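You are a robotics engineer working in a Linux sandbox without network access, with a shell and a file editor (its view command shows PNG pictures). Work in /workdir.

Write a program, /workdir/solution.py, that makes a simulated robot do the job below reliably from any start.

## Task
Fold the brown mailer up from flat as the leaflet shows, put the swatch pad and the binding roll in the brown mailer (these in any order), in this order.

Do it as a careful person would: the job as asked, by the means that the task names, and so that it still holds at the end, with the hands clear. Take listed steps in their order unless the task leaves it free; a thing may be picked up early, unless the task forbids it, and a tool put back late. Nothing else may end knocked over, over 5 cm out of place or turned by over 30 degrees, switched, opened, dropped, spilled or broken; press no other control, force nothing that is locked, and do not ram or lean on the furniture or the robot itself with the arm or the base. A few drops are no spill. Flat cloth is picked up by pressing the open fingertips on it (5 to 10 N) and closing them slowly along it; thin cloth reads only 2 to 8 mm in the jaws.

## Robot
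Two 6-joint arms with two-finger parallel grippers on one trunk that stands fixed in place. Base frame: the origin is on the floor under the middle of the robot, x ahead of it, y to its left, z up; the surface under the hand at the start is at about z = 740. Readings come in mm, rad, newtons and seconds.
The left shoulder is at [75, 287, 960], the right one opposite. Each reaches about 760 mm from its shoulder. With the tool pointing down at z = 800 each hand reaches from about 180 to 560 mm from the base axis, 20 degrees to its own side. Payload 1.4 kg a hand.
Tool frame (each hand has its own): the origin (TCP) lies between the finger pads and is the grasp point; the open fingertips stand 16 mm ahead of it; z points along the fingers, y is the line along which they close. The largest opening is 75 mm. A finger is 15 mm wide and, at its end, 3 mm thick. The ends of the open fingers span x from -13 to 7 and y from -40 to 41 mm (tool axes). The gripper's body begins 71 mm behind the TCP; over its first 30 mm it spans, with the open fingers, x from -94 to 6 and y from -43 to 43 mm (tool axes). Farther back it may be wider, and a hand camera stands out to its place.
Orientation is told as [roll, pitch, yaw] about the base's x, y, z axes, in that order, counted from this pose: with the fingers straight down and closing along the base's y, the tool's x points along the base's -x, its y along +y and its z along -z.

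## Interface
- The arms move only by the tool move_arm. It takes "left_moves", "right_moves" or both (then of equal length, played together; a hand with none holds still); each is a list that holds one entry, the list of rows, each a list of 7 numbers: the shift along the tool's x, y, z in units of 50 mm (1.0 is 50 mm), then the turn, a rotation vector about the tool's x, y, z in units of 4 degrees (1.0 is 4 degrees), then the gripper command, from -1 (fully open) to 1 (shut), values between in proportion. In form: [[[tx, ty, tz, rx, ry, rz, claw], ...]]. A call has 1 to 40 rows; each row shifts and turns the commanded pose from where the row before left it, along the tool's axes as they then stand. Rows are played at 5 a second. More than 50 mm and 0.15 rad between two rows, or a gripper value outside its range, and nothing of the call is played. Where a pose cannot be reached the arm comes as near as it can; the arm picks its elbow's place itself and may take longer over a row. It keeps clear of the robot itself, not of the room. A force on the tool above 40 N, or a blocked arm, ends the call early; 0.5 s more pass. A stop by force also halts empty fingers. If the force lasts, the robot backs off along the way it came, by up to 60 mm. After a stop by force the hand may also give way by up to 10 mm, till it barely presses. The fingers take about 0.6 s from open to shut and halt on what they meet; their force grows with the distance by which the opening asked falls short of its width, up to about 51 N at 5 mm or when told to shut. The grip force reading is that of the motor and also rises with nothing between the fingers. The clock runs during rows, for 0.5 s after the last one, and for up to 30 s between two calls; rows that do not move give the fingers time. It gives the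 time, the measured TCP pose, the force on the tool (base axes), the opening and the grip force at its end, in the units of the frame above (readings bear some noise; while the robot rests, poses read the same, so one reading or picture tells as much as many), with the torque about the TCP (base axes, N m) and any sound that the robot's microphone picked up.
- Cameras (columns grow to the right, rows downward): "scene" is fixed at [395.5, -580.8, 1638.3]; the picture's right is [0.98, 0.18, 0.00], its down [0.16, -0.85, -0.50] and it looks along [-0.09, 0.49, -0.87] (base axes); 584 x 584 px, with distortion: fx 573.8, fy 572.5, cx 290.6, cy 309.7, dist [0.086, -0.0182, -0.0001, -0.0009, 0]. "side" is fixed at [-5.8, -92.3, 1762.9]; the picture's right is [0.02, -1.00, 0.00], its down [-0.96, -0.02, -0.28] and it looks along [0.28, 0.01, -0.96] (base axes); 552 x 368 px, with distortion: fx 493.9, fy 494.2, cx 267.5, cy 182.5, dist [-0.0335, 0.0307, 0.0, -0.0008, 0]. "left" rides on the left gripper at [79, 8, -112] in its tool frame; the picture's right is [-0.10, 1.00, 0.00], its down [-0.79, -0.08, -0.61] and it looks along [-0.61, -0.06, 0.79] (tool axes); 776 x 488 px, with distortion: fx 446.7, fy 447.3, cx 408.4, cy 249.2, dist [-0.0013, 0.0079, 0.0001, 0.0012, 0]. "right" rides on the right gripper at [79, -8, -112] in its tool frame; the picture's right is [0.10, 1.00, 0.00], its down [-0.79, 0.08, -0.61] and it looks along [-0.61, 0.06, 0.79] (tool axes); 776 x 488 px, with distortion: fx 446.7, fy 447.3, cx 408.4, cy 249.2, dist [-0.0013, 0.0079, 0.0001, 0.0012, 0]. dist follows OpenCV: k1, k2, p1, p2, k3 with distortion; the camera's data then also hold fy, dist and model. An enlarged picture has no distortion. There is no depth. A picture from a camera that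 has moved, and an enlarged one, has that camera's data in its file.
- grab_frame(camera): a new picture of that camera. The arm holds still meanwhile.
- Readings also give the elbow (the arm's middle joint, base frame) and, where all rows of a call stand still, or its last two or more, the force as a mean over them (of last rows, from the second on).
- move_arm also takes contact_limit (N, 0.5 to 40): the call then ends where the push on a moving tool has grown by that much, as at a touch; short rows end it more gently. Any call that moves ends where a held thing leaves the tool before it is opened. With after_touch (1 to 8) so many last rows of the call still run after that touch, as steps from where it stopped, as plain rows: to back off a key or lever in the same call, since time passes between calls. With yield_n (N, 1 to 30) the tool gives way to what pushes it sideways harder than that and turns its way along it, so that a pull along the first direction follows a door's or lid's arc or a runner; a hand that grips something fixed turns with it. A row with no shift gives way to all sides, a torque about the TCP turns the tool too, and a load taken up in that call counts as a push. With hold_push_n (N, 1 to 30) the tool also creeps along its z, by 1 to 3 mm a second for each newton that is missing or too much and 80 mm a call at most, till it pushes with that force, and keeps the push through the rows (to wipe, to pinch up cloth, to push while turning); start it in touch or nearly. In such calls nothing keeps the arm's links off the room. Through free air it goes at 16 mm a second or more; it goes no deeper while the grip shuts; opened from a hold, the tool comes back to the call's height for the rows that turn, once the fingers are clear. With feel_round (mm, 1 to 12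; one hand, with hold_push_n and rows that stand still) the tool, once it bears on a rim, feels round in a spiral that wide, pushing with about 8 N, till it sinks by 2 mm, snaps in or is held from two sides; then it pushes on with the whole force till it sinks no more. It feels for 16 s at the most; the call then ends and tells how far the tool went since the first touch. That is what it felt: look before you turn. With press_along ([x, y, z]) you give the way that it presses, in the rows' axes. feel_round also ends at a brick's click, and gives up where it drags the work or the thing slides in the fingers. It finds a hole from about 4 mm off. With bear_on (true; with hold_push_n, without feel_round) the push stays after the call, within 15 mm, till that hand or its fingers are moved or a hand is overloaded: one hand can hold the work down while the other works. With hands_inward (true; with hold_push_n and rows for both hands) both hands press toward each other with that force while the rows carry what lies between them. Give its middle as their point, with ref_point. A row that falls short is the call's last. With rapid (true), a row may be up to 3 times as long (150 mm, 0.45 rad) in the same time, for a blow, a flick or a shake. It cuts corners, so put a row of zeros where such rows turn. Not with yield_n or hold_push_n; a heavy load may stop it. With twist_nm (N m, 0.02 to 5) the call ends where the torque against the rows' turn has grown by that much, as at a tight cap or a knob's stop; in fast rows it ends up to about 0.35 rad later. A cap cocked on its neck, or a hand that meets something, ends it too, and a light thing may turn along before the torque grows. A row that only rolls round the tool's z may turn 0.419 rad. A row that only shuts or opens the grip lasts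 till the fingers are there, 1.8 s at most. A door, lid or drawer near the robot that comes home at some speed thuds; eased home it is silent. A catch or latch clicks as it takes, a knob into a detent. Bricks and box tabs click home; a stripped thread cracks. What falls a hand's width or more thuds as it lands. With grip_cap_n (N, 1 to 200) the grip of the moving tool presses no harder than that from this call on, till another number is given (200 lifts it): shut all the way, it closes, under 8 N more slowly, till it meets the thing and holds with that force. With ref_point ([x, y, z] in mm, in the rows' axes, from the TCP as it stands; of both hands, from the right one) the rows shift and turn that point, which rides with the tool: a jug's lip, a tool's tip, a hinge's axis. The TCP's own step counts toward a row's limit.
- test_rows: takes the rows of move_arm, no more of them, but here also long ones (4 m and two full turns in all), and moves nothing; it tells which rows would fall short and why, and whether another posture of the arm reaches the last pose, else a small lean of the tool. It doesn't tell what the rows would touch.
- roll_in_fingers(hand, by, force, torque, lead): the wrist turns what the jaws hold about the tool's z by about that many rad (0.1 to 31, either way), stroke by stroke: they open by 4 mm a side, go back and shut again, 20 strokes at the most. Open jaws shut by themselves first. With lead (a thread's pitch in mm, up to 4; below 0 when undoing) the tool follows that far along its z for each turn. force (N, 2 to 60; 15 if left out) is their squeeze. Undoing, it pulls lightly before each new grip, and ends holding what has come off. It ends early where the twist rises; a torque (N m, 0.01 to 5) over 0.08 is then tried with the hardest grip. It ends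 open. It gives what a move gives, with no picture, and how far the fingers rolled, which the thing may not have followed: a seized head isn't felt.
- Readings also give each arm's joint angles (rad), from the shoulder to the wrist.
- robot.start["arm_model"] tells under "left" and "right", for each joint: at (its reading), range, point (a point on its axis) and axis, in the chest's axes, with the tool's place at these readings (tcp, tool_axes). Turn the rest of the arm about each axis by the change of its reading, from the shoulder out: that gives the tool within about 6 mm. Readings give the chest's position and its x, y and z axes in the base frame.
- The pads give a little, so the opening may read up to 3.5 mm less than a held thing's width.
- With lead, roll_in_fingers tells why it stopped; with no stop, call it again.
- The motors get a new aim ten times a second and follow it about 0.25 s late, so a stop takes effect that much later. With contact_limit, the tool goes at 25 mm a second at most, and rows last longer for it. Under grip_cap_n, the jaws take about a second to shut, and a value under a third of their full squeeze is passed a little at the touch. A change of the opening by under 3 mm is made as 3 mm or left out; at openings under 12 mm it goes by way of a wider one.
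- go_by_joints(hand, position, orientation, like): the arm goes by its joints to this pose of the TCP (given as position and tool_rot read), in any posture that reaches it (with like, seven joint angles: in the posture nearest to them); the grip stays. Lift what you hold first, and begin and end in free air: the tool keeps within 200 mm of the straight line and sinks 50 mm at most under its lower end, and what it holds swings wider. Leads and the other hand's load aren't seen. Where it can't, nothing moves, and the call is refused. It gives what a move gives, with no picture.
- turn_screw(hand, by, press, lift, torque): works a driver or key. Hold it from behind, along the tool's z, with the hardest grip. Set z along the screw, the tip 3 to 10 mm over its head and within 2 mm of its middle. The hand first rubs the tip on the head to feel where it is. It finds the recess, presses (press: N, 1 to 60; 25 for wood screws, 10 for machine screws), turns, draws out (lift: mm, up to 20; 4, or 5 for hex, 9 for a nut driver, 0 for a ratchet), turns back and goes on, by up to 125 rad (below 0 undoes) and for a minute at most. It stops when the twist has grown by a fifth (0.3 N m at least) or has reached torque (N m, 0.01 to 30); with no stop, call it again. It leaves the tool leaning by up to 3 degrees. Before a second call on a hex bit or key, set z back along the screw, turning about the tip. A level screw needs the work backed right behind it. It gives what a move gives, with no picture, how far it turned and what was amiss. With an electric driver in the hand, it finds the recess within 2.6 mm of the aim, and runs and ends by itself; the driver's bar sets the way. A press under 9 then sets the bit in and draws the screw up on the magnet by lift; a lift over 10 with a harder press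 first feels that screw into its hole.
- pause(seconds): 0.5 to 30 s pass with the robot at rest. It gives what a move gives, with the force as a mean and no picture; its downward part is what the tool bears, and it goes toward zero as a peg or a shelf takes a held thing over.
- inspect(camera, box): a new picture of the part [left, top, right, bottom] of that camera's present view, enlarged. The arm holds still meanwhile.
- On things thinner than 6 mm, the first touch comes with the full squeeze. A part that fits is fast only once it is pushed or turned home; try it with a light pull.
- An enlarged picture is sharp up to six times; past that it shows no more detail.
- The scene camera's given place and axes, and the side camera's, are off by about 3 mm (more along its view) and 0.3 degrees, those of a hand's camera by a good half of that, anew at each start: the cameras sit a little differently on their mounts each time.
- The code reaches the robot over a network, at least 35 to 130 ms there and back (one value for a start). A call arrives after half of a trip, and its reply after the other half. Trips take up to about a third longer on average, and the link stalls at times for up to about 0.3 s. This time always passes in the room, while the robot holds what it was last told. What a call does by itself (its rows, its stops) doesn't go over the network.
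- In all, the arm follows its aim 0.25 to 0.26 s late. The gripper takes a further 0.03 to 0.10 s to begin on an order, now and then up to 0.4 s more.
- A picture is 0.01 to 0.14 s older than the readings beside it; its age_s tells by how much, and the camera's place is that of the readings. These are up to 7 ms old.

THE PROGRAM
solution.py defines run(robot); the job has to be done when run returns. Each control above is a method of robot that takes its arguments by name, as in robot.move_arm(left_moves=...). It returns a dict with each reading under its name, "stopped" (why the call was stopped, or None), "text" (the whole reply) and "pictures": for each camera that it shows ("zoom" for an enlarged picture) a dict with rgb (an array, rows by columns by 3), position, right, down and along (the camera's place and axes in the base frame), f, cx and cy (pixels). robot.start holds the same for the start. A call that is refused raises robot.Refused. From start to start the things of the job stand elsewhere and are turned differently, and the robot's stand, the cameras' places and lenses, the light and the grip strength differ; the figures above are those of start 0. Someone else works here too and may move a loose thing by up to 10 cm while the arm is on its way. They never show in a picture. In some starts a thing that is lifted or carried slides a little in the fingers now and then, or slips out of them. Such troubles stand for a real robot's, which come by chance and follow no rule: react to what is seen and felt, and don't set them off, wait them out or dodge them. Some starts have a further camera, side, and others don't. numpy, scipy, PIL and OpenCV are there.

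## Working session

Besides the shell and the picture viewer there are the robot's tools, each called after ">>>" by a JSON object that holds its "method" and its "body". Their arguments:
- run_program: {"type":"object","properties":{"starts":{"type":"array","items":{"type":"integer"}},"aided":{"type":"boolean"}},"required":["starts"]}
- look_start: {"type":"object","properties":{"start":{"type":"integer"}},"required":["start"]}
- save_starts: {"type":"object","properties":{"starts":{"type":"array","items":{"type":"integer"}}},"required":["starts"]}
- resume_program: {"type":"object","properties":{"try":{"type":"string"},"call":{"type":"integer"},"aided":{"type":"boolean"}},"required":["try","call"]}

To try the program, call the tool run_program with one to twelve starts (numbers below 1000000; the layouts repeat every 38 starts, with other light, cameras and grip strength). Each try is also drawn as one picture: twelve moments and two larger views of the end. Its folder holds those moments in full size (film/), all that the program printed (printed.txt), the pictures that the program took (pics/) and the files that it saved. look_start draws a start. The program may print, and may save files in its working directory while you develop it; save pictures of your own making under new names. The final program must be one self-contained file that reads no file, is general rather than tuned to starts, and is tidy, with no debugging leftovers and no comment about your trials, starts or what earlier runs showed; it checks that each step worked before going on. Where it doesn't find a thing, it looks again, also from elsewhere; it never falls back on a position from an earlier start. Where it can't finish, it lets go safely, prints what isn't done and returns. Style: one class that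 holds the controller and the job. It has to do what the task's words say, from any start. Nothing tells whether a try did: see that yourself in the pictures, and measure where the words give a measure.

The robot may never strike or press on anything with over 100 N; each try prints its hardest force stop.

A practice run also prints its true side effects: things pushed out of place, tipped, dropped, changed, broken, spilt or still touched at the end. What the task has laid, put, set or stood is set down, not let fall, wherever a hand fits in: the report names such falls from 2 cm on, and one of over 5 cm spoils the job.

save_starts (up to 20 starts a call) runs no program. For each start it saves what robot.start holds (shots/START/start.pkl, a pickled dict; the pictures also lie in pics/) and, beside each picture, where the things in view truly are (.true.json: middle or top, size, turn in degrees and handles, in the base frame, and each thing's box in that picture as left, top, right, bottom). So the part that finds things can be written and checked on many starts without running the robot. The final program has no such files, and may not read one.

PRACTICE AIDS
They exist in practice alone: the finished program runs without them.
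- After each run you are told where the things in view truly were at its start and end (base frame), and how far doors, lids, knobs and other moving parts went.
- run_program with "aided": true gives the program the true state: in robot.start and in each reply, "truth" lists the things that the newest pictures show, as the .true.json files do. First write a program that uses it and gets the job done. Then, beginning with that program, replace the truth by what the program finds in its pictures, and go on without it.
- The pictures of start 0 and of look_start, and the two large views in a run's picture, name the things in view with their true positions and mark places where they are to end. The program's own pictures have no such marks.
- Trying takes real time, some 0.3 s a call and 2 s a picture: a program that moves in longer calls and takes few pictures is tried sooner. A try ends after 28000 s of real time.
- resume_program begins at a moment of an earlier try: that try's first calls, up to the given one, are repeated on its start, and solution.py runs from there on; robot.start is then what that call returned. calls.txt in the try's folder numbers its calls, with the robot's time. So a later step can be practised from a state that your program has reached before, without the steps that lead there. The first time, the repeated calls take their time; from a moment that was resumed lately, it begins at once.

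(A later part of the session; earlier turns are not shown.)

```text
truly, at the end (base frame, mm): brown mailer middle [436.0, 81.0, 741.0], turned -83.0 degrees; swatch pad middle [440.0, 49.0, 755.0], turned -172.0 degrees; brown mailer inside top [440.0, 81.0, 743.0], turned -83.0 degrees; binding roll middle [427.0, 126.0, 759.0], turned -106.0 degrees; brown mailer right lid wing middle [515.0, -23.0, 864.0], turned to 0.0 degrees (shut 90.0, open 0.0); brown mailer right wall top middle [449.0, -18.0, 799.0], turned to 93.5 degrees (shut 90.0, open 0.0); brown mailer right outer wall middle [449.0, -22.0, 771.0], turned to 89.5 degrees (shut 90.0, open 0.0); brown mailer right front ear middle [413.0, -23.0, 770.0], turned to 89.6 degrees (shut 90.0, open 0.0); brown mailer right inner wall middle [448.0, -15.0, 771.0], turned to 85.8 degrees (shut 90.0, open 0.0); brown mailer right back ear middle [484.0, -14.0, 770.0], turned to 89.6 degrees (shut 90.0, open 0.0); brown mailer tuck flap middle [501.0, 89.0, 950.0], turned to -0.0 degrees (shut 90.0, open 0.0); brown mailer lid middle [500.0, 89.0, 862.0], turned to 0.5 degrees (shut 90.0, open 0.0); brown mailer front wall middle [372.0, 73.0, 770.0], turned to 89.3 degrees (shut 90.0, open 0.0); brown mailer left lid wing middle [484.0, 201.0, 864.0], turned to 5.1 degrees (shut 90.0, open 0.0); brown mailer back wall middle [500.0, 89.0, 771.0], turned to 89.3 degrees (shut 90.0, open 0.0); brown mailer left wall top middle [423.0, 180.0, 800.0], turned to 89.7 degrees (shut 90.0, open 0.0)
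truly, parts that move: brown mailer front wall turns from 90 (shut) to 0 (open) degrees: 0 at the start, 0 to 148 on the way, 89.3 at the end; brown mailer left outer wall turns from 90 (shut) to 0 (open) degrees: 0 at the start, 0 to 91.5 on the way, 89.5 at the end; brown mailer left front ear turns from 90 (shut) to 0 (open) degrees: -0 at the start, -33.3 to 155 on the way, 89.6 at the end; brown mailer left wall top turns from 90 (shut) to 0 (open) degrees: 0 at the start, 0 to 98.4 on the way, 89.7 at the end; brown mailer back wall turns from 90 (shut) to 0 (open) degrees: -0 at the start, -0.2 to 151.6 on the way, 89.3 at the end; brown mailer left back ear turns from 90 (shut) to 0 (open) degrees: 0 at the start, -47.8 to 153.6 on the way, 89.6 at the end; brown mailer left inner wall turns from 90 (shut) to 0 (open) degrees: 0 at the start, -0.9 to 111.9 on the way, 89.6 at the end; brown mailer right front ear turns from 90 (shut) to 0 (open) degrees: -0 at the start, -33.3 to 152.2 on the way, 89.6 at the end

start 259: the program ran to its end; ended at 1256 s after 738 calls; force stops 1, the hardest at 40 N; side effects: none; picture: runs/153_start259/film.png
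truly, at the start (base frame, mm): brown mailer middle [422.0, -22.0, 741.0], turned -70.0 degrees; swatch pad middle [375.0, -246.0, 752.0], turned -159.0 degrees; brown mailer inside top [426.0, -21.0, 743.0], turned -70.0 degrees; binding roll middle [254.0, -223.0, 756.0], turned 75.0 degrees; brown mailer right front ear middle [380.0, -175.0, 741.0], turned to -0.0 degrees (shut 90.0, open 0.0); brown mailer right wall top middle [479.0, -177.0, 741.0], turned to 0.0 degrees (shut 90.0, open 0.0); brown mailer right outer wall middle [468.0, -147.0, 741.0], turned to 0.0 degrees (shut 90.0, open 0.0); brown mailer right inner wall middle [490.0, -207.0, 741.0], turned to 0.0 degrees (shut 90.0, open 0.0); brown mailer front wall middle [335.0, -54.0, 741.0], turned to 0.0 degrees (shut 90.0, open 0.0); tray middle [389.0, -435.0, 767.0], turned -90.0 degrees; brown mailer left inner wall middle [355.0, 162.0, 741.0], turned to 0.0 degrees (shut 90.0, open 0.0); brown mailer right back ear middle [553.0, -111.0, 741.0], turned to 0.0 degrees (shut 90.0, open 0.0); brown mailer left wall top middle [365.0, 132.0, 741.0], turned to 0.0 degrees (shut 90.0, open 0.0); brown mailer left outer wall middle [377.0, 102.0, 741.0], turned to 0.0 degrees (shut 90.0, open 0.0); brown mailer left front ear middle [292.0, 67.0, 741.0], turned to -0.0 degrees (shut 90.0, open 0.0); brown mailer back wall middle [510.0, 10.0, 741.0], turned to -0.0 degrees (shut 90.0, open 0.0)
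truly, at the end (base frame, mm): brown mailer middle [431.0, 48.0, 741.0], turned -79.0 degrees; swatch pad middle [432.0, 30.0, 755.0], turned -169.0 degrees; brown mailer inside top [434.0, 49.0, 743.0], turned -79.0 degrees; binding roll middle [411.0, 101.0, 759.0], turned 71.0 degrees; brown mailer right lid wing middle [519.0, -50.0, 864.0], turned to 0.0 degrees (shut 90.0, open 0.0); brown mailer right wall top middle [450.0, -50.0, 799.0], turned to 92.7 degrees (shut 90.0, open 0.0); brown mailer right outer wall middle [451.0, -54.0, 771.0], turned to 89.5 degrees (shut 90.0, open 0.0); brown mailer right front ear middle [415.0, -57.0, 770.0], turned to 89.6 degrees (shut 90.0, open 0.0); brown mailer right inner wall middle [450.0, -47.0, 771.0], turned to 86.6 degrees (shut 90.0, open 0.0); brown mailer right back ear middle [485.0, -43.0, 770.0], turned to 89.6 degrees (shut 90.0, open 0.0); brown mailer tuck flap middle [500.0, 62.0, 950.0], turned to -0.0 degrees (shut 90.0, open 0.0); brown mailer lid middle [496.0, 61.0, 862.0], turned to -1.5 degrees (shut 90.0, open 0.0); brown mailer front wall middle [367.0, 35.0, 770.0], turned to 89.2 degrees (shut 90.0, open 0.0); brown mailer left lid wing middle [473.0, 172.0, 864.0], turned to 3.5 degrees (shut 90.0, open 0.0); brown mailer back wall middle [494.0, 60.0, 771.0], turned to 89.3 degrees (shut 90.0, open 0.0); brown mailer left wall top middle [411.0, 146.0, 799.0], turned to 92.3 degrees (shut 90.0, open 0.0)
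truly, parts that move: brown mailer right front ear turns from 90 (shut) to 0 (open) degrees: -0 at the start, -27.9 to 151 on the way, 89.6 at the end; brown mailer right wall top turns from 90 (shut) to 0 (open) degrees: 0 at the start, -0.1 to 99.8 on the way, 92.7 at the end; brown mailer right outer wall turns from 90 (shut) to 0 (open) degrees: 0 at the start, 0 to 90.7 on the way, 89.5 at the end; brown mailer right inner wall turns from 90 (shut) to 0 (open) degrees: 0 at the start, -0.1 to 112.1 on the way, 86.6 at the end; brown mailer front wall turns from 90 (shut) to 0 (open) degrees: 0 at the start, 0 to 146.4 on the way, 89.2 at the end; brown mailer left inner wall turns from 90 (shut) to 0 (open) degrees: 0 at the start, -0.1 to 108 on the way, 87 at the end; brown mailer right back ear turns from 90 (shut) to 0 (open) degrees: 0 at the start, -46.2 to 150.9 on the way, 89.6 at the end; brown mailer left wall top turns from 90 (shut) to 0 (open) degrees: 0 at the start, 0 to 99.1 on the way, 92.3 at the end

start 260: the program ran to its end; ended at 1481 s after 879 calls; force stops 2, the hardest at 40 N; side effects: none; picture: runs/153_start260/film.png
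truly, at the start (base frame, mm): brown mailer middle [431.0, 223.0, 741.0], turned -82.0 degrees; swatch pad middle [384.0, -93.0, 752.0], turned -40.0 degrees; brown mailer inside top [435.0, 224.0, 743.0], turned -82.0 degrees; binding roll middle [534.0, -68.0, 756.0], turned 36.0 degrees; brown mailer left front ear middle [321.0, 337.0, 741.0], turned to -0.0 degrees (shut 90.0, open 0.0); brown mailer left outer wall middle [411.0, 354.0, 741.0], turned to 0.0 degrees (shut 90.0, open 0.0); brown mailer front wall middle [339.0, 210.0, 741.0], turned to 0.0 degrees (shut 90.0, open 0.0); brown mailer left wall top middle [407.0, 386.0, 741.0], turned to 0.0 degrees (shut 90.0, open 0.0); brown mailer left inner wall middle [402.0, 418.0, 741.0], turned to 0.0 degrees (shut 90.0, open 0.0); brown mailer left back ear middle [503.0, 364.0, 741.0], turned to 0.0 degrees (shut 90.0, open 0.0); brown mailer back wall middle [523.0, 237.0, 741.0], turned to -0.0 degrees (shut 90.0, open 0.0); brown mailer right front ear middle [359.0, 83.0, 741.0], turned to -0.0 degrees (shut 90.0, open 0.0); brown mailer right outer wall middle [450.0, 92.0, 741.0], turned to 0.0 degrees (shut 90.0, open 0.0); tray middle [439.0, -285.0, 767.0], turned -90.0 degrees; brown mailer left lid wing middle [598.0, 363.0, 741.0], turned to 0.0 degrees (shut 90.0, open 0.0); brown mailer right wall top middle [455.0, 60.0, 741.0], turned to 0.0 degrees (shut 90.0, open 0.0)
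truly, at the end (base frame, mm): brown mailer middle [433.0, 146.0, 741.0], turned -73.0 degrees; swatch pad middle [443.0, 114.0, 755.0], turned 17.0 degrees; brown mailer inside top [437.0, 147.0, 743.0], turned -73.0 degrees; binding roll middle [414.0, 185.0, 759.0], turned 95.0 degrees; brown mailer right lid wing middle [535.0, 58.0, 863.0], turned to -7.1 degrees (shut 90.0, open 0.0); brown mailer right wall top middle [463.0, 50.0, 800.0], turned to 87.1 degrees (shut 90.0, open 0.0); brown mailer right outer wall middle [464.0, 47.0, 771.0], turned to 89.5 degrees (shut 90.0, open 0.0); brown mailer right front ear middle [429.0, 40.0, 770.0], turned to 89.6 degrees (shut 90.0, open 0.0); brown mailer right inner wall middle [462.0, 54.0, 771.0], turned to 92.2 degrees (shut 90.0, open 0.0); brown mailer right back ear middle [497.0, 61.0, 769.0], turned to 89.6 degrees (shut 90.0, open 0.0); brown mailer lid middle [499.0, 166.0, 862.0], turned to -3.7 degrees (shut 90.0, open 0.0); brown mailer tuck flap middle [504.0, 168.0, 949.0], turned to -0.0 degrees (shut 90.0, open 0.0); brown mailer front wall middle [372.0, 127.0, 770.0], turned to 89.3 degrees (shut 90.0, open 0.0); brown mailer back wall middle [495.0, 165.0, 771.0], turned to 89.8 degrees (shut 90.0, open 0.0); brown mailer left lid wing middle [464.0, 274.0, 864.0], turned to 5.5 degrees (shut 90.0, open 0.0); brown mailer left wall top middle [404.0, 242.0, 800.0], turned to 89.4 degrees (shut 90.0, open 0.0)
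truly, parts that move: brown mailer left front ear turns from 90 (shut) to 0 (open) degrees: -0 at the start, -20.6 to 158.5 on the way, 89.6 at the end; brown mailer left outer wall turns from 90 (shut) to 0 (open) degrees: 0 at the start, 0 to 93 on the way, 89.5 at the end; brown mailer front wall turns from 90 (shut) to 0 (open) degrees: 0 at the start, 0 to 143.6 on the way, 89.3 at the end; brown mailer left wall top turns from 90 (shut) to 0 (open) degrees: 0 at the start, 0 to 94.6 on the way, 89.4 at the end; brown mailer left inner wall turns from 90 (shut) to 0 (open) degrees: 0 at the start, -0.1 to 111.4 on the way, 89.9 at the end; brown mailer left back ear turns from 90 (shut) to 0 (open) degrees: 0 at the start, -70.2 to 153.2 on the way, 89.6 at the end; brown mailer back wall turns from 90 (shut) to 0 (open) degrees: -0 at the start, -0.5 to 158.3 on the way, 89.8 at the end; brown mailer right front ear turns from 90 (shut) to 0 (open) degrees: -0 at the start, -20.6 to 151.3 on the way, 89.6 at the end

start 261: the program ran to its end; ended at 1310 s after 752 calls; force stops 1, the hardest at 40 N; side effects: none; picture: runs/153_start261/film.png
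truly, at the start (base frame, mm): brown mailer middle [336.0, 229.0, 741.0], turned -64.0 degrees; swatch pad middle [467.0, -79.0, 752.0], turned -155.0 degrees; brown mailer inside top [340.0, 231.0, 743.0], turned -64.0 degrees; binding roll middle [314.0, -44.0, 756.0], turned -115.0 degrees; brown mailer front wall middle [253.0, 188.0, 741.0], turned to 0.0 degrees (shut 90.0, open 0.0); brown mailer back wall middle [420.0, 270.0, 741.0], turned to -0.0 degrees (shut 90.0, open 0.0); brown mailer left outer wall middle [278.0, 348.0, 741.0], turned to 0.0 degrees (shut 90.0, open 0.0); brown mailer right outer wall middle [394.0, 110.0, 741.0], turned to 0.0 degrees (shut 90.0, open 0.0); brown mailer left front ear middle [197.0, 304.0, 741.0], turned to -0.0 degrees (shut 90.0, open 0.0); brown mailer right front ear middle [310.0, 73.0, 741.0], turned to -0.0 degrees (shut 90.0, open 0.0); brown mailer left wall top middle [264.0, 377.0, 741.0], turned to 0.0 degrees (shut 90.0, open 0.0); brown mailer left back ear middle [362.0, 385.0, 741.0], turned to 0.0 degrees (shut 90.0, open 0.0); brown mailer right back ear middle [475.0, 154.0, 741.0], turned to 0.0 degrees (shut 90.0, open 0.0); brown mailer right wall top middle [408.0, 81.0, 741.0], turned to 0.0 degrees (shut 90.0, open 0.0); brown mailer left inner wall middle [250.0, 406.0, 741.0], turned to 0.0 degrees (shut 90.0, open 0.0); tray middle [389.0, -285.0, 767.0], turned -90.0 degrees
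truly, at the end (base frame, mm): brown mailer middle [437.0, 135.0, 741.0], turned -73.0 degrees; swatch pad middle [446.0, 102.0, 755.0], turned -165.0 degrees; brown mailer inside top [440.0, 136.0, 743.0], turned -73.0 degrees; binding roll middle [422.0, 172.0, 759.0], turned -24.0 degrees; brown mailer right wall top middle [466.0, 39.0, 800.0], turned to 85.6 degrees (shut 90.0, open 0.0); brown mailer right lid wing middle [532.0, 45.0, 864.0], turned to 0.1 degrees (shut 90.0, open 0.0); brown mailer right front ear middle [432.0, 29.0, 770.0], turned to 89.6 degrees (shut 90.0, open 0.0); brown mailer right outer wall middle [467.0, 36.0, 771.0], turned to 89.5 degrees (shut 90.0, open 0.0); brown mailer right inner wall middle [465.0, 43.0, 771.0], turned to 93.6 degrees (shut 90.0, open 0.0); brown mailer right back ear middle [500.0, 49.0, 769.0], turned to 89.6 degrees (shut 90.0, open 0.0); brown mailer lid middle [498.0, 154.0, 862.0], turned to -0.1 degrees (shut 90.0, open 0.0); brown mailer front wall middle [375.0, 116.0, 770.0], turned to 89.4 degrees (shut 90.0, open 0.0); brown mailer tuck flap middle [499.0, 154.0, 950.0], turned to -0.0 degrees (shut 90.0, open 0.0); leaflet middle [656.0, -199.0, 873.0], turned -90.0 degrees; brown mailer left lid wing middle [464.0, 262.0, 864.0], turned to 3.4 degrees (shut 90.0, open 0.0); brown mailer back wall middle [498.0, 154.0, 771.0], turned to 89.8 degrees (shut 90.0, open 0.0)
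truly, parts that move: brown mailer front wall turns from 90 (shut) to 0 (open) degrees: 0 at the start, 0 to 147.5 on the way, 89.4 at the end; brown mailer back wall turns from 90 (shut) to 0 (open) degrees: -0 at the start, -0.1 to 152.5 on the way, 89.8 at the end; brown mailer left outer wall turns from 90 (shut) to 0 (open) degrees: 0 at the start, 0 to 91.1 on the way, 89.5 at the end; brown mailer right outer wall turns from 90 (shut) to 0 (open) degrees: 0 at the start, 0 to 90.6 on the way, 89.5 at the end; brown mailer left front ear turns from 90 (shut) to 0 (open) degrees: -0 at the start, -30.6 to 160.4 on the way, 89.6 at the end; brown mailer right front ear turns from 90 (shut) to 0 (open) degrees: -0 at the start, -30.6 to 149.5 on the way, 89.6 at the end; brown mailer left wall top turns from 90 (shut) to 0 (open) degrees: 0 at the start, 0 to 99.3 on the way, 92.4 at the end; brown mailer left back ear turns from 90 (shut) to 0 (open) degrees: 0 at the start, -51.2 to 151.7 on the way, 89.6 at the end

start 262: the program ran to its end; ended at 1445 s after 838 calls; force stops 1, the hardest at 40 N; side effects: none; picture: runs/153_start262/film.png
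truly, at the start (base frame, mm): brown mailer middle [424.0, 209.0, 741.0], turned -54.0 degrees; swatch pad middle [333.0, -49.0, 752.0], turned -80.0 degrees; brown mailer inside top [428.0, 211.0, 743.0], turned -54.0 degrees; binding roll middle [424.0, -36.0, 756.0], turned 5.0 degrees; tray middle [439.0, -335.0, 767.0], turned -90.0 degrees; brown mailer left inner wall middle [310.0, 369.0, 741.0], turned to 0.0 degrees (shut 90.0, open 0.0); brown mailer left wall top middle [328.0, 343.0, 741.0], turned to 0.0 degrees (shut 90.0, open 0.0); brown mailer left outer wall middle [347.0, 317.0, 741.0], turned to 0.0 degrees (shut 90.0, open 0.0); green tag middle [605.0, -520.0, 780.0], turned -90.0 degrees; cloth middle [430.0, -679.0, 741.0], its own corners [[295.0, -492.0, 741.0], [296.0, -852.0, 742.0], [556.0, -861.0, 741.0], [556.0, -501.0, 741.0]], 100% lying open; brown mailer left back ear middle [424.0, 367.0, 741.0], turned to 0.0 degrees (shut 90.0, open 0.0); brown mailer left front ear middle [275.0, 260.0, 741.0], turned to -0.0 degrees (shut 90.0, open 0.0); red tag middle [665.0, -520.0, 780.0], turned -90.0 degrees; brown mailer left lid wing middle [509.0, 410.0, 741.0], turned to 0.0 degrees (shut 90.0, open 0.0)
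truly, at the end (base frame, mm): brown mailer middle [438.0, 138.0, 741.0], turned -81.0 degrees; swatch pad middle [437.0, 105.0, 755.0], turned -170.0 degrees; brown mailer inside top [442.0, 138.0, 743.0], turned -81.0 degrees; binding roll middle [431.0, 180.0, 759.0], turned -153.0 degrees; brown mailer right lid wing middle [522.0, 36.0, 864.0], turned to -0.2 degrees (shut 90.0, open 0.0); brown mailer right wall top middle [453.0, 39.0, 800.0], turned to 89.1 degrees (shut 90.0, open 0.0); brown mailer right outer wall middle [454.0, 35.0, 771.0], turned to 89.5 degrees (shut 90.0, open 0.0); brown mailer right front ear middle [418.0, 33.0, 770.0], turned to 89.6 degrees (shut 90.0, open 0.0); brown mailer right inner wall middle [452.0, 42.0, 771.0], turned to 90.2 degrees (shut 90.0, open 0.0); brown mailer right back ear middle [488.0, 44.0, 769.0], turned to 89.6 degrees (shut 90.0, open 0.0); brown mailer lid middle [505.0, 148.0, 862.0], turned to -2.5 degrees (shut 90.0, open 0.0); brown mailer tuck flap middle [509.0, 149.0, 950.0], turned to -0.0 degrees (shut 90.0, open 0.0); brown mailer front wall middle [374.0, 128.0, 770.0], turned to 89.4 degrees (shut 90.0, open 0.0); brown mailer back wall middle [501.0, 147.0, 771.0], turned to 89.5 degrees (shut 90.0, open 0.0); brown mailer left lid wing middle [486.0, 260.0, 864.0], turned to 5.0 degrees (shut 90.0, open 0.0); brown mailer left wall top middle [423.0, 237.0, 799.0], turned to 92.7 degrees (shut 90.0, open 0.0)
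truly, parts that move: brown mailer left inner wall turns from 90 (shut) to 0 (open) degrees: 0 at the start, -1.3 to 108.8 on the way, 86.6 at the end; brown mailer left wall top turns from 90 (shut) to 0 (open) degrees: 0 at the start, 0 to 99.3 on the way, 92.7 at the end; brown mailer left outer wall turns from 90 (shut) to 0 (open) degrees: 0 at the start, 0 to 91.1 on the way, 89.5 at the end; brown mailer left back ear turns from 90 (shut) to 0 (open) degrees: 0 at the start, -59.6 to 153.6 on the way, 89.6 at the end; brown mailer left front ear turns from 90 (shut) to 0 (open) degrees: -0 at the start, -27.9 to 157.5 on the way, 89.6 at the end; brown mailer left lid wing turns from 90 (shut) to 0 (open) degrees: 0 at the start, 0 to 15.4 on the way, 5 at the end; brown mailer right front ear turns from 90 (shut) to 0 (open) degrees: -0 at the start, -27.9 to 151.3 on the way, 89.6 at the end; brown mailer right wall top turns from 90 (shut) to 0 (open) degrees: 0 at the start, 0 to 99.6 on the way, 89.1 at the end
```

```bash
cd /workdir && for d in runs/153_start*; do echo "$d: $(cat $d/printed.txt | tr '\n' '|' | cut -c1-200)"; done; ls runs/153_start260 runs/153_start260/film
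```

```text
runs/153_start253: 
runs/153_start254: 
runs/153_start255: 
runs/153_start256: 
runs/153_start257: 
runs/153_start258: 
runs/153_start259: 
runs/153_start260: 
runs/153_start261: 
runs/153_start262: 
runs/153_start260:
calls.txt
film
film.png
pics
printed.txt
solution.py

runs/153_start260/film:
00_0s.png
01_65s.png
02_118s.png
03_167s.png
04_237s.png
05_328s.png
06_510s.png
07_711s.png
08_877s.png
09_1032s.png
10_1274s.png
11_1481s.png
```

View /workdir/runs/153_start260/film.png

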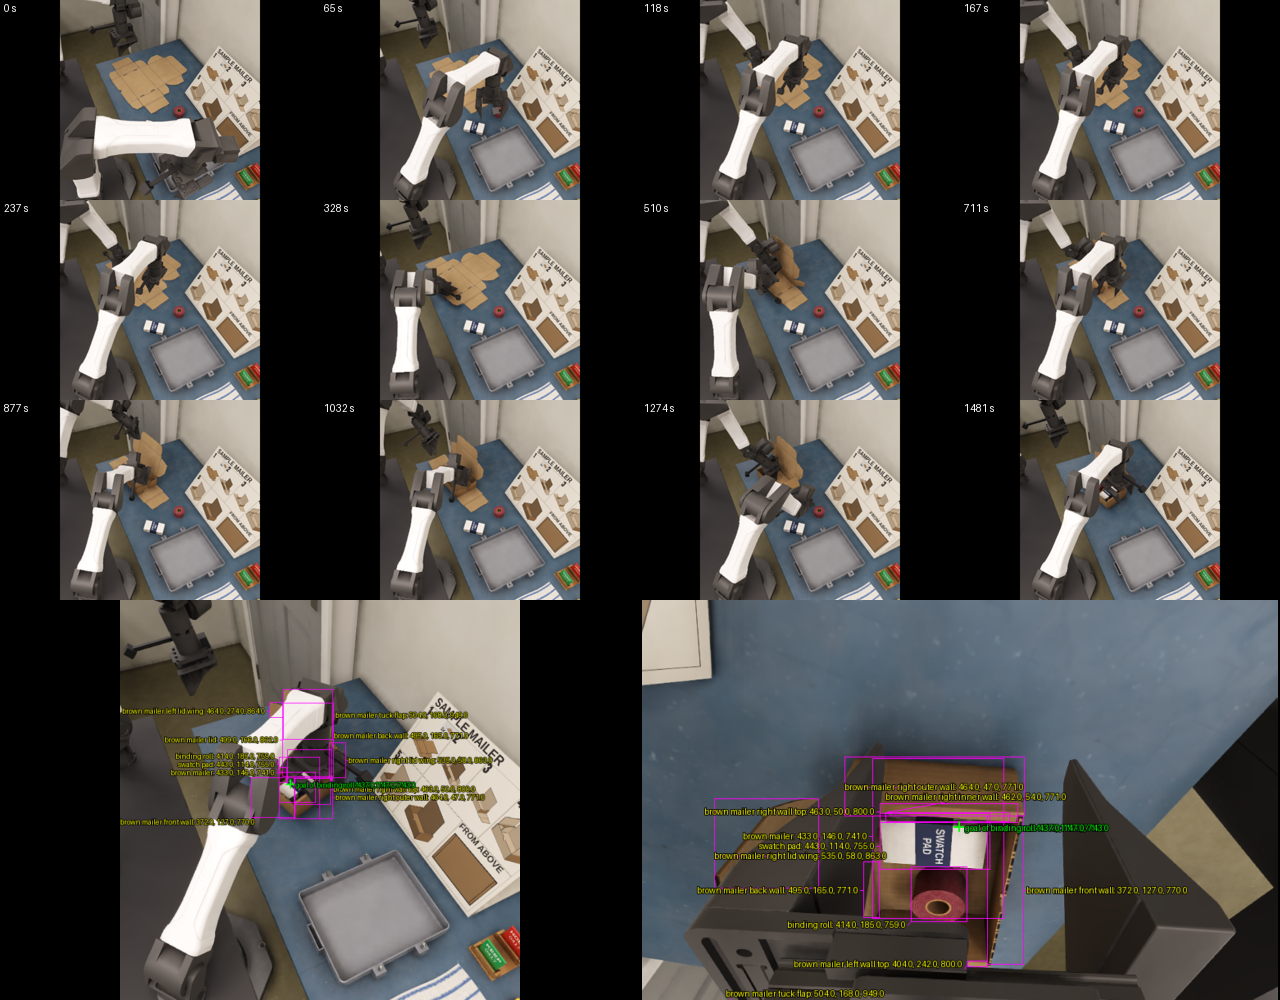

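```bash
cd /workdir && grep -n "^class \|^def \|^    # ----\|^# ----" solution.py | awk -F'[(:]' '{printf "%s:%s  ", $1, $2}' | sed 's/def //g' | fold -w 200; echo; sed -n '1,30p' solution.py; grep -n "open(\|truth\|note(\|pickle\|print(" solution.py
```

```text
92:class Trouble  96:vec  100:spin  105:spin_of  109:tool  129:drawn_back  134:blend  140:joint_room  145:subdivide  156:row_between  161:inside  169:mailer_panels  205:fold  216:touch  228:card_edges
  246:stacked  250:placed  257:chroma_of  261:balanced  273:view_of  286:project  299:sample  308:first_hit  319:outline  334:carried  340:find_edges  362:misfit  368:nudged  373:align  399:hangs_on  
403:silhouette  412:rim_score  423:seek_angle  436:outline_scores  451:lattice  457:seek_mailer  468:seek_camera  477:agreement  488:read_mailer  503:cells  507:seek_thing  540:filled  548:moved  553:
piled  557:nearness  564:hand_balls  596:chest_gap  602:card_points  607:map_table  633:inset  638:class MailerJob  658:    # ---- Kinematics  745:    # ---- Readings  791:    # ---- Moves  932:    # 
---- Seeing  1056:    # ---- Trying and checking  1156:    # ---- Front and back wall  1374:    # ---- Ears  1404:    # ---- Side walls  1550:    # ---- Finding and carrying the things  1738:    # ---
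- Making room  1834:    # ---- The job  1948:run  
"""Folds the mailer up from its flat blank and packs the swatch pad and the binding roll.

Lengths are in mm, forces in N and angles in degrees, except for joint angles. Moves are
written in the mailer's frame: u toward the lid, v toward the moving hand's own side, z up.
"""
import re
from collections import namedtuple
from contextlib import suppress
from functools import lru_cache, partial
from itertools import cycle, product

import cv2
import numpy as np
from scipy.optimize import least_squares
from scipy.spatial import ConvexHull, QhullError, cKDTree
from scipy.spatial.transform import Rotation

HANDS = ('left', 'right')
SIDE = {'left': 1, 'right': -1}
OTHER = {'left': 'right', 'right': 'left'}
TABLE = 740.0
TABLE_COLOUR, CARD_COLOUR = (82, 102, 123), (184, 154, 119)
CARD = 2.8
JAWS = 75.0
UP = np.array([0.0, 0.0, 1.0])
TIP, OUTER_TIP = (0, 0, 16), (0, JAWS / 2, 16)
FINGERS_DOWN = np.diag([-1.0, 1.0, -1.0])

# The arm: link lengths, joint ranges, the motors' stiffness (N m / rad) and the joints' sag
# beyond the motors (degrees / N m).
1595:    def footprint(self, name):
1601:        things = [piled(self.footprint(name), (12, THINGS[name][2]))
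1753:        in_the_way = sum(any(nearness(area, each, self.footprint(name), 9).any() for area, each
1765:            blocking = cKDTree(needed).query(self.footprint(name))[0].min() < 8
1944:            print(f'Stopped: {trouble}. Not done: {"; ".join(steps)}.')
```

```bash
cd /workdir && sed -n '/def put_in\|def pack/,$p' solution.py | tail -190
```

```text
    def packing_pose(self):
        return np.minimum(self.pose, (432, 115, 90))

    def hand_over(self):
        """Slides the box to where the right hand reaches into it, and takes the left hand away."""
        self.home = self.packing_pose()
        if not self.near_home():
            self.clear_way(moved(PACKING_ROOM, self.home))
            self.fly('right', Step((-70, 330, 150), OVERVIEW.turn))
            self.hold('left', 'packing' if self.in_box(self.things[ROLL]) else 'right side')
        self.unhold()
        self.review('left')
        self.travel('left', self.within_reach('left', Step((-70, 310, 170), OVERVIEW.turn)))
        self.review('right')

    def pack(self, name):
        """Puts a thing in the mailer; from an awkward place, by way of a handier one."""
        def spots():
            handy, detour = self.free_spots(name, self.pose - (60, 230, 0)), 400 * 3 ** attempt
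            return self.box_spots(name) + [(cost + detour, pose) for cost, pose in handy]

        for attempt in range(6):
            slipped = self.try_carry(name, spots, 90)
            if self.in_box(self.things[name]) and not (slipped and attempt < 3):
                return
            self.fly('right', OVERVIEW)
            self.review('right')
            self.hand_over()
        raise Trouble(f'the {name} does not get into the mailer')

    def check_contents(self):
        """Looks from above whether both things lie in the mailer, and packs what does not."""
        self.fly('right', BOX_VIEW)
        scores = self.glance(dict.fromkeys(THINGS, 0.3), self.pose, 110)[1]
        for name in THINGS:
            if scores[name] <= 0.3:
                self.find_things([name])
            if not self.in_box(self.things[name]):
                self.pack(name)
        self.fly('right', BOX_VIEW)

    def steps(self):
        """The job's steps by their names, in their order."""
        touch_up, bend, mend = (partial(partial, how)
                                for how in (self.touch_up, self.bend, self.mend))
        return {
            'finding the mailer and the things': self.make_room,
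            'placing the blank': self.place_blank,
            'creasing the front wall': self.crease_front_wall,
            'creasing the back wall': touch_up('left', self.crease_wall, 'back', 11, 'back'),
            'lifting the lid': bend('left', self.lift_lid, 'back', 45, 'back'),
            'raising the back wall': bend('left', self.raise_back_wall, 'back', 80, 'back'),
            'lifting the front wall': bend('right', self.lift_front_wall, 'front', 40, 'front'),
            'raising the front wall':
                bend('right', self.raise_front_wall, 'front', 78, 'right ears'),
            **{f'folding the {hand} {wall} ear in': partial(self.turn_ear_in, hand, wall, hold)
               for hand, hold in (('right', 'right ears'), ('left', 'left side'))
               for wall in ('back', 'front')},
            **{f'squaring the {wall} wall': partial(self.square, wall, 84)
               for wall in ('back', 'front')},
            'raising the left side': bend('left', self.raise_side, 'left outer', 25, 'left side'),
            'locking the left side': partial(self.close_side, 'left'),
            'making room for the right side': self.clear_right_side,
            **{f'checking the {ear}': mend('right', self.fold_ear, ear, 76, 'right side')
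               for ear in ('right back ear', 'right front ear')},
            'raising the right side':
                bend('right', self.raise_side, 'right outer', 25, 'right side'),
            'locking the right side': partial(self.close_side, 'right'),
            'bringing the box into reach': self.hand_over,
            **{f'packing the {name}': partial(self.pack, name) for name in THINGS},
            'checking the contents': self.check_contents}

    def persist(self, step, attempts=12):
        """Tries a step a few times; after a mishap the hands let go and look afresh."""
        self.clicks = 0
        for self.attempt in range(attempts):
            try:
                if self.attempt:
                    self.recover()
                    if self.table is not None:
                        self.review(HANDS[self.attempt % 2 == 0])
                return step()
            except (Trouble, ValueError, QhullError) as trouble:
                reason = trouble
        raise Trouble(reason)

    def mend(self, *how):
        """Touches a crease up if that can be done; the job goes on either way."""
        try:
            self.persist(partial(self.touch_up, *how), 2)
        except Trouble:
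            self.recover()
            self.review('left')

    def work(self):
        """Does the job's steps in their order, and tells which are left if one fails."""
        steps = self.steps()
        try:
            for name, step in list(steps.items()):
                self.persist(step)
                del steps[name]
        except Trouble as trouble:
            print(f'Stopped: {trouble}. Not done: {"; ".join(steps)}.')
            self.recover()


def run(robot):
    MailerJob(robot).work()
```

```bash
cd /workdir && sed -n '31,91p' solution.py; sed -n '1056,1155p' solution.py; tail -3 runs/153_start260/calls.txt | cut -c1-300
```

```text
UPPER_ARM, FOREARM, FOREARM_KINK, WRIST = 264.0, 252.2, 0.2408, 74.0
WRIST_TO_TCP, WRIST_MOTOR = np.array([43.8, 0.0, 166.4]), 50.0
JOINT_MIN = np.array([-2.58, -1.53, 0.035, -1.535, -1.535, -2.059])
JOINT_MAX = np.array([2.58, 2.05, 3.05, 1.535, 1.535, 2.059])
STIFFNESS = np.array([300.0, 330.0, 400.0, 17.0, 15.0, 9.0])
SAG = np.array([0.07, 0.075, 0.02, 0.55, 0.7, 0.7])

# A hand may not come nearer to the robot than this x while it is below this z.
CHEST_FRONT, CHEST_TOP = 162.0, 876.0

# The likely size of each error of an arm: joint zeros, sag and play of the joints,
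# turn and shift of the arm's foot, turn and shift of the hand's camera.
ARM_ERRORS = np.r_[[2.5] * 6, 1e-3, 0.02, 0.03, 0.2, 0.25, 0.2, [1e-3] * 3, 0.3, 0.2, 0.2,
                   1, 1, 0.4, 6, 6, 5, [0.2] * 3, 1.5, 1.5, 2]

# The places, and the tool's yaw, roll and lean, from which the hands view the flat blank.
SURVEY = (((-30, 150, 170), (0, 0, -5)), ((0, 160, 110), (0, -12, 20)),
          ((-10, 120, 100), (0, 35, 10)), ((40, 120, 120), (40, 45, -10)),
          ((0, 140, 150), (35, 10, 0)), ((10, 90, 120), (-10, 20, 35)),
          ((-10, 140, 150), (-45, 0, 5)), ((-40, 110, 100), (-80, -15, 30)),
          ((0, 130, 120), (-95, -45, 5)), ((40, 140, 110), (-90, 20, 0)),
          ((20, 170, 170), (-85, 0, -10)))

# How a hand sweeps an ear in: the ear's angle, the tool's yaw, roll and lean, and the place of
# the fingertips along and up the ear.
EAR_PATHS = {
    ('left', 'back'): ((-44, 77, 40, -18, 52, 39), (0, 36, 50, -4, 48, 36), (50, 30, 57, 6, 43, 25),
                       (100, 24, 52, 22, 40, 24), (158, 37, 52, 30, 41, 23)),
    ('right', 'back'): ((-40, 91, 41, -18, 52, 41), (0, 83, 31, -13, 48, 39),
                        (50, 72, 29, -19, 43, 25), (100, 38, 51, -4, 40, 24),
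                        (158, 37, 52, 30, 41, 23)),
    ('left', 'front'): ((-32, 79, 7, -39, 50, 24), (0, 66, 21, -34, 47, 22),
                        (50, 33, 26, -33, 43, 22), (100, 53, 23, -34, 40, 23),
                        (158, 62, 3, -41, 41, 22)),
    ('right', 'front'): ((-32, -98, -33, 34, 51, 22), (0, -107, -44, 31, 48, 22),
                         (50, -111, -36, 34, 43, 22), (100, -64, 18, 42, 41, 22),
                         (158, -86, 16, 48, 41, 22))}

# From where the right hand looks for the things: x, how far right of the mailer, yaw and lean.
LOOKOUTS = ((390, 290, 90, -25), (330, 330, 0, -12), (400, 400, 60, -10), (290, 230, 90, -15),
            (450, 300, 110, -10))

# Where a fingertip may press on the flat blank to drag it.
DRAG_SPOTS = ((-93, 92), (-90, 130), (-35, 132), (0, 92), (35, 132), (92, 130), (93, 92))

# The things to pack, in the order in which they go in: length, width and height.
ROLL, PAD = 'binding roll', 'swatch pad'
THINGS = {ROLL: (54, 54, 32), PAD: (93, 53, 25)}

# One waypoint: the tool point `ref` goes to `point`, and the tool pushes there with `push`.
Step = namedtuple('Step', 'point turn opening push ref speed rows',
                  defaults=(None, None, (0, 0, 0), TIP, 30, 1))
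Order = namedtuple('Order', 'place turn opening')
Push = namedtuple('Push', 'force ref')
NO_PUSH = Push(np.zeros(3), np.zeros(3))
Panel = namedtuple('Panel', 'parent hinge axis corners')
View = namedtuple('View', 'position axes focal centre dist colour card table')
Edges = namedtuple('Edges', 'chosen flat pixels across')
Fit = namedtuple('Fit', 'view pose angles edges pose_doubt angle_doubt')


    # ---- Trying and checking

    def round_lid(self, hand, start, end):
        """The steps that lead a hand from one step to another, clear of a standing lid."""
        def aside(step):
            u, v, z = step.point
            return [self.within_reach(hand, step._replace(point=vec(u - 12 * (u < 20), out, z)))
                    for out in np.arange(v + 60, 280, 60) if u > -60]

        if self.angles.get('back', 0) < 45:
            return [end]
        return [*aside(start), *aside(end)[::-1], end]

    def fly(self, hand, step):
        """Brings an empty hand from anywhere to a step, or as near to it as it reaches."""
        _, axes, mirror = self.frame(hand)
        here = Step(self.tip(hand), axes.T @ self.aim[hand][1] @ mirror)
        self.travel(hand, *self.round_lid(hand, here, self.within_reach(hand, step)))

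    def park(self, hand):
        self.travel(hand, self.within_reach(hand, OVERVIEW))

    def review(self, hand, crease=''):
        """Looks at the mailer from where that crease shows best, and parks the hand."""
        walls = [wall for wall in WALL_VIEWS if wall in crease and self.angles.get(wall, 0) > 45]
        self.park(hand)
        for wall in walls:
            self.travel(hand, self.within_reach(hand, WALL_VIEWS[wall]))
        self.look(hand, *[crease] * bool(crease), *[f'{hand} top'] * ('outer' in crease),
                  anywhere=True)
        if walls:
            self.park(hand)

    def withdraw(self, hand):
        """Lets go, and draws the hand back along its fingers and up."""
        self.holding.pop(hand, None)
        if self.reading[f'{hand}_finger_force'] > 5 and self.width(hand) > 2:
            self.grip(hand, min(self.width(hand) + 14, JAWS), grip_cap_n=200)
        axes = self.frame(hand)[1]
        for back, height in ((45, 70), (25, 120)):
            point = self.tip(hand) - back * self.aim[hand][1][:, 2] @ axes
            with suppress(Trouble):
                self.move(hand, Step(np.maximum(point, (-999, -999, height)), speed=15),
                          grip_cap_n=200)

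    def recover(self):
        """Takes both hands out of the work, the one that holds it last."""
        for hand in sorted(HANDS, key=self.holding.__contains__):
            with suppress(Trouble):
                if hand in self.holding or self.tip(hand)[2] < 125 or self.tip(hand)[0] > 0:
                    self.withdraw(hand)
                self.fly(hand, OVERVIEW)

    def hold(self, hand, name):
        """Pins the mailer's floor to the table, and draws the mailer home if it has wandered."""
        step = HOLDS[name]
        if self.holding.get(hand) == name and self.near_home():
            return
        self.unhold()
        self.travel(hand, Step(step.point + (-30, 10, 85), step.turn, step.opening))
        if self.land(hand, Step(step.point, step.turn)) > 15:
            raise Trouble('the fingers do not come down on the floor of the mailer')
        if not self.near_home():
            self.slide({hand: Step(self.tip(hand), step.turn)}, self.home)
        point, push = self.tip(hand), step.push + 8 * UP
        for _ in range(4):
            self.move(hand, Step(point, push=push, rows=3))
            lacking = -step.push[2] - self.bearing(hand)
            if -8 < lacking < 2:
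                break
            push = push - np.clip(lacking, -4, 6) * UP
        self.holding[hand] = name

    def near_home(self):
        return np.linalg.norm((self.pose - self.home) * (1, 1, 3)) < 24

    def unhold(self):
        for hand in list(self.holding):
            origin, axes, _ = self.frame(hand)
            place, turn = self.aim[hand]
            point = (place + turn @ TIP - origin) @ axes
            self.move(hand, Step(point, rows=4), Step(point + 8 * UP, speed=5),
                      Step(point + (-30, 10, 85)))
            del self.holding[hand]
            self.park(hand)

    def touch_up(self, hand, action, crease, least, hold=None):
        """Folds a crease by an action, unless it is seen to stand at that angle at least."""
        if hold:
            self.hold(OTHER[hand], hold)
        self.review(hand, crease)
        if self.angles[crease] < least:
            action(hand, crease)
            self.review(hand, crease)

    def bend(self, hand, action, crease, least, hold=None):
        self.touch_up(hand, action, crease, least, hold)
        if self.angles[crease] < least:
            raise Trouble(f'the crease of the {crease} panel does not stay folded')

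877 1479.0 s move_arm
878 1479.1 s grab_frame
879 1480.9 s move_arm
```

```bash
cd /workdir && sed -n '92,133p' solution.py | grep -v '^$' | tail -22; sed -n '/def travel/,/def slide/p' solution.py | head -60; sed -n '1550,1737p' solution.py
```

```text
    """The rotation matrix of a rotation vector in degrees."""
    return cv2.Rodrigues(np.radians(np.asarray(vector, float)))[0]
def spin_of(matrix):
    return Rotation.from_matrix(matrix).as_rotvec(degrees=True)
def tool(yaw, roll=0, lean=0):
    """Fingers down, then leaned toward the camera, rolled toward the +y finger and yawed."""
    return spin((0, 0, yaw)) @ spin((-roll, 0, 0)) @ spin((0, -lean, 0)) @ FINGERS_DOWN
OVERVIEW = Step((-70, 220, 150), tool(-20, 5, 8))
BESIDE_LID = Step((40, 225, 140), tool(-10, 20, 10))
BOX_VIEW = Step((-20, 185, 165), tool(-90), JAWS)
WALL_VIEWS = {'front': Step((-35, 205, 135), tool(-90, 0, 5), JAWS),
              'back': Step((-50, 205, 135), tool(-90, 0, 5), 0)}
# How one hand pins the floor while the other works.
HOLDS = {'back': Step(vec(-26, 55, 5), tool(-100, -50, 8), 0, vec(0, 0, -18)),
         'front': Step(vec(-12, 40, 5), tool(-10, 0, 20), 50, vec(-4, 0, -24)),
         'right ears': Step(vec(26, 40, 5), tool(-8, 0, 37), 50, vec(-4, 0, -24)),
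         'left side': Step(vec(15, 40, 5), tool(-32, 0, 42), 50, vec(0, 0, -22)),
         'right side': Step(vec(8, 36, 5), tool(-20, 0, 36), 50, vec(0, 0, -22)),
         'packing': Step(vec(8, -36, 5), tool(-20, 0, 36), 50, vec(0, 0, -22))}
def drawn_back(step, far, up):
    """The step, taken back along the fingers and raised."""
    return step._replace(point=step.point - far * step.turn[:, 2] + up * UP)
    def travel(self, hand, *steps, **options):
        self.play({hand: [row for step in steps for row in self.swing(hand, step)]}, **options)
        if not options:
            self.true_up(hand)

    def true_up(self, hand):
        """Orders a free hand's pose anew and whole, since stops put the sum of its rows off."""
        (place, turn, _), (read_place, read_turn) = self.order[hand], self.read_pose(hand)
        if np.linalg.norm(np.r_[spin_of(turn.T @ read_turn), (place - read_place) / 5]) > 0.8:
            with suppress(Trouble):
                euler = Rotation.from_matrix(turn @ FINGERS_DOWN).as_euler('xyz')
                self.call('go_by_joints', hand=hand, position=place.tolist(),
                          orientation=euler.tolist(), like=self.reading[f'{hand}_joint angles'])
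                if self.reading['stopped']:
                    self.take_stock(hand)

    def wait(self, seconds):
        self.call('pause', seconds=seconds)

    # ---- Seeing

    def picture(self, camera):
        return self.robot.grab_frame(camera=camera)['pictures'][camera]

    def shoot(self, hand):
        """The arm's posture, and a picture of the hand's camera placed in the tool's frame."""
        view = view_of(self.picture(hand))
        position, axes = self.mount[hand]
        turn = view.axes.T @ axes
        return (self.posture(hand, view.position - turn @ position, turn, self.push[hand]),
                view._replace(position=position, axes=axes))

    def sight(self, hand, shot, errors=None):
        """The view of a shot, from where the camera truly was."""
        errors = self.errors[hand] if errors is None else errors
        place, turn = self.corrected(hand, shot[0], errors)
        mount = nudged(shot[1], errors[24:])
        return mount._replace(position=place + turn @ mount.position, axes=mount.axes @ turn.T)

    def within_reach(self, hand, step):
        """The step, taken off the robot, lower or toward the shoulder as far as the reach asks."""
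        origin, axes, _ = self.frame(hand)
        nearest = self.shoulder(hand) + (150 + self.caution, 0, 0)
        point = step.point + max((nearest - origin - axes @ step.point)[0], 0) * axes[0]
        home = ((nearest - origin) @ axes - point) * (1, 1, 0)
        for back in np.arange(0, 1, 0.05):
            for height in (point[2], min(point[2], 130)):
                nearer = step._replace(point=vec(*point[:2], height) + back * home)
                if (self.room(hand, [nearer]) > 20 + self.caution / 2
                        and chest_gap(*self.target(hand, nearer)) > -10):
                    return nearer
        raise Trouble(f'the {hand} hand cannot get above the mailer')

    def find_blank(self):
        """The blank's rough pose: from the fixed cameras if they show it, else from the hands."""
        def best_of(pictures):
            return max((seek_mailer(view_of(picture), vec(360, 100, 0), {}, 230, 60)
                        for picture in pictures), key=lambda found: found[1])

        pose, score = best_of(picture for name, picture in self.robot.start['pictures'].items()
    # ---- Finding and carrying the things

    def right_step(self, point, yaw, roll, lean, opening, **more):
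        """A step of the right hand, for a point and a yaw in the base frame."""
        origin, axes, _ = self.frame('right')
        return Step((point - origin) @ axes, tool(self.pose[2] - yaw, roll, lean), opening, **more)

    def grasp(self, name, pose, lean, twist=0, roll=0, slack=12):
        """The step at which the open fingers of the right hand stand round a thing at a pose."""
        _, width, height = THINGS[name]
        level = TABLE + height / 2 + 1 + CARD * self.in_box(pose) + abs(roll) / 2
        return self.right_step(vec(*pose[:2], level), pose[2] + twist, roll, lean, width + slack,
                               ref=(0, 0, 8))

    def in_box(self, pose):
        u, v, _ = (pose - self.pose) @ spin((0, 0, self.pose[2]))
        return abs(u) < 50 and abs(v) < 85

    def glance(self, names, centre, far):
        """Notes where the right hand now sees these things; gives the view and the scores."""
        view, scores = self.sight('right', self.shoot('right')), {}
        for name, least in names.items():
            pose, scores[name] = seek_thing(view, name, centre, far)
            if scores[name] > least:
                self.things[name] = pose
        return view, scores

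    def find_things(self, names, least_views=1):
        """Looks over the table and into the mailer till these things are found; gives the views."""
        stands = [self.right_step(vec(x, self.pose[1] - far, TABLE + 170), yaw, 0, lean, JAWS)
                  for x, far, yaw, lean in LOOKOUTS]
        stands.insert(2 if self.angles else len(stands), BOX_VIEW)
        best, views = dict.fromkeys(names, 0.3), []
        for stand in stands:
            self.fly('right', stand)
            view, scores = self.glance(best, (390, self.pose[1] - 220), 310)
            best = {name: max(best[name], scores[name]) for name in names}
            views.append(view)
            if min(best.values()) > 0.6 and len(views) >= least_views:
                break
        for name in names:
            if best[name] <= 0.3:
                raise Trouble(f'the {name} is not to be seen')
        return views

    def footprint(self, name):
        return moved(FOOTPRINTS[name], self.things[name])

    def surroundings(self, but=None):
        """Points on all that stands up from the table, but for one thing."""
        card = card_points(self.pose, self.angles)
        things = [piled(self.footprint(name), (12, THINGS[name][2]))
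                  for name in THINGS if name != but]
        return cKDTree(np.vstack([card[card[:, 2] > TABLE + 8], piled(self.berth, (15, 35, 55)),
                                  *things]))

    def strain(self, hand, step, around, pose=None):
        """How near the hand comes to its reach, the chest or anything else, at and over a step."""
        balls, radii = hand_balls(step.opening)
        place, turn = self.target(hand, step, pose)
        room = min(self.margin(hand, place + up * UP, turn) for up in (0, 85))
        chest, flange = chest_gap(place, turn), place - turn @ WRIST_TO_TCP
        outward = (flange - self.shoulder(hand)) * (1, 1, 0)
        motor = flange + 25 * outward / np.linalg.norm(outward)
        centres = np.vstack([place + balls @ turn.T, motor])
        near = around.query(piled(centres, (0, 30, 60, 85)), distance_upper_bound=66)[0]
        gaps = vec(room / 2, chest, (near.reshape(4, -1) - (*radii, WRIST_MOTOR)).min())
        return (np.maximum(16 - gaps, 0) ** 2).sum() + 1000 * (room < 10 or chest < 3)

    def rate_spots(self, name, poses, taken, margin=22):
        """How badly a thing would fit at each pose, between these points and the table's edges."""
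        points = np.array([moved(FOOTPRINTS[name][::2], pose) for pose in poses])
        slack = np.minimum(taken.query(points + 12 * UP, distance_upper_bound=margin)[0],
                           inset(self.table, points)).min(1)
        return np.maximum(margin - slack, 0) ** 2

    def free_spots(self, name, wish, *areas):
        """Poses with their costs: near a wished place, off the mailer and off these areas."""
        poses = lattice((220, 10), (220, 10), (90, 30)) + (*wish[:2], 30)
        poses = poses[(poses[:, 0] > 215) & (poses[:, 2] < 120)
                      & (np.linalg.norm(poses[:, :2] - self.shoulder('right')[:2], axis=1) < 540)]
        costs = (np.linalg.norm(poses[:, :2] - wish[:2], axis=1) / 3
                 + 2.5 * self.rate_spots(name, poses, self.surroundings(name)))
        needed = np.vstack([card_points(self.pose, self.angles), *areas[:1]])
        for weight, area in zip((4, 0.4), (needed, *areas[1:])):
            costs += weight * self.rate_spots(name, poses, cKDTree(area + 12 * UP), 16)
        costs[costs > 900] = np.inf
        return [(costs[best], poses[best]) for best in costs.argsort()[:250]]

    def box_spots(self, name):
        """Poses for a thing in the mailer, each with its cost; the roll goes in the far half."""
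        spots = lattice((6, 6), (50 if name == PAD else 8, 8), (60, 15))
        spots += (-3, 0 if name == PAD else 50, 30)
        poses = spots @ spin((0, 0, self.pose[2])).T + self.pose
        costs = self.rate_spots(name, poses, self.surroundings(name))
        return [(costs[best], poses[best]) for best in costs.argsort()[:150]]

    def plan_carry(self, name, spots):
        """The least awkward way to one of the spots: the hand's lean, its grip and the goal."""
        def strain(*how):
            cost = self.strain('right', self.grasp(name, *how), around)
            return cost if cost < 1000 else np.inf

        around, pose, plans = self.surroundings(name), self.things[name], []
        grips = list(product((0, -180), (0, -12, 12), (21, 13)) if name == PAD
                     else product(range(-60, 121, 15), [0], (21, 13)))
        for lean in (-21, -12, 0, 12, 21, 29, 36):
            takes = [strain(pose, lean, twist, roll, slack) + 5 * (abs(roll) + 21 - slack)
                     + max(abs(pose[2] + twist - 30) - 80, 0) ** 2 / 4
                     for twist, roll, slack in grips]
            puts = [cost + strain(goal, lean) for cost, goal in spots]
            plans.append((min(takes) + min(puts) + max(lean, -3 * lean), lean,
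                          grips[np.argmin(takes)], spots[np.argmin(puts)][1]))
        cost, *plan = min(plans)
        if cost == np.inf:
            raise Trouble(f'the {name} is out of reach')
        return plan

    def approach(self, name, find_spots):
        """Brings the open hand over a thing; gives the steps that take and put it, and the goal."""
        for _ in range(4):
            lean, grip, goal = self.plan_carry(name, find_spots())
            believed = self.things[name]
            upright = self.grasp(name, believed, min(lean, 15), grip[0], 0, 21)
            self.fly('right', drawn_back(upright, 80, 10))
            if self.glance({name: 0.4}, believed, 120)[1][name] <= 0.4:
                self.find_things([name])
                continue
            change = self.things[name] - believed
            change[2] = (change[2] + 90) % 180 - 90 if name == PAD else 0
            if np.linalg.norm(change) < 15:
                pose = vec(*self.things[name][:2], believed[2] + change[2])
                return self.grasp(name, pose, lean, *grip), self.grasp(name, goal, lean), goal
        raise Trouble(f'the hand does not get over the {name}')

    def check_grip(self, name):
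        if not 20 < self.width('right') < THINGS[name][1] + 8:
            raise Trouble(f'the {name} is not between the fingers')

    def set_down(self, step):
        """Lowers what the right hand holds till it stands, lets go and draws the hand away."""
        step = step._replace(opening=None, speed=15)
        higher = self.land('right', step, 34, carrying=True)
        if higher > 27:
            raise Trouble('something is in the way')
        self.grip('right', self.width('right') + 12, grip_cap_n=200)
        self.move('right', drawn_back(step, 0, 40)._replace(speed=10), drawn_back(step, 0, 75))

    def carry(self, name, find_spots, height):
        """Takes a thing, lifts it that high, sets it down at a spot and looks if it lies there."""
        take, put, goal = self.approach(name, find_spots)
        start, end = (drawn_back(step, 0, height)._replace(opening=0) for step in (take, put))
        there, back = self.round_lid('right', start, end), self.round_lid('right', end, start)
        self.move('right', drawn_back(take, 0, 40), take._replace(speed=8), take)
        if self.tip('right', take.ref)[2] > take.point[2] + 9 or self.bearing('right') > 20:
            raise Trouble(f'the fingers have come down on the {name}')
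        self.grip('right', 0, grip_cap_n=25)
        self.check_grip(name)
        try:
            self.move('right', start._replace(speed=12), carrying=True)
            self.travel('right', *there, carrying=True)
            self.check_grip(name)
            if self.in_box(goal):
                self.look('right')
            self.set_down(put)
        except Trouble:
            if self.opening['right'] == 0 and self.width('right') > 20:
                self.move('right', Step(vec(*self.tip('right')[:2], start.point[2])), carrying=True)
                self.travel('right', *back, carrying=True)
                self.set_down(take)
            raise
        self.things[name] = goal * (1, 1, name == PAD)
        self.move('right', self.within_reach('right', drawn_back(put, 60, 40)))
        if self.glance({name: 0.3}, goal, 40)[1][name] <= 0.3:
            raise Trouble(f'the {name} is not where it was put')

    def try_carry(self, name, find_spots, height):
        """Carries a thing, or finds it again after a mishap; tells whether it has slipped away."""
        try:
            self.carry(name, find_spots, height)
        except Trouble:
            slipped = self.opening['right'] == 0 and self.width('right') < 20
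            self.grip('right', JAWS, grip_cap_n=200)
            self.withdraw('right')
            self.find_things([name])
            return slipped
        return False
```

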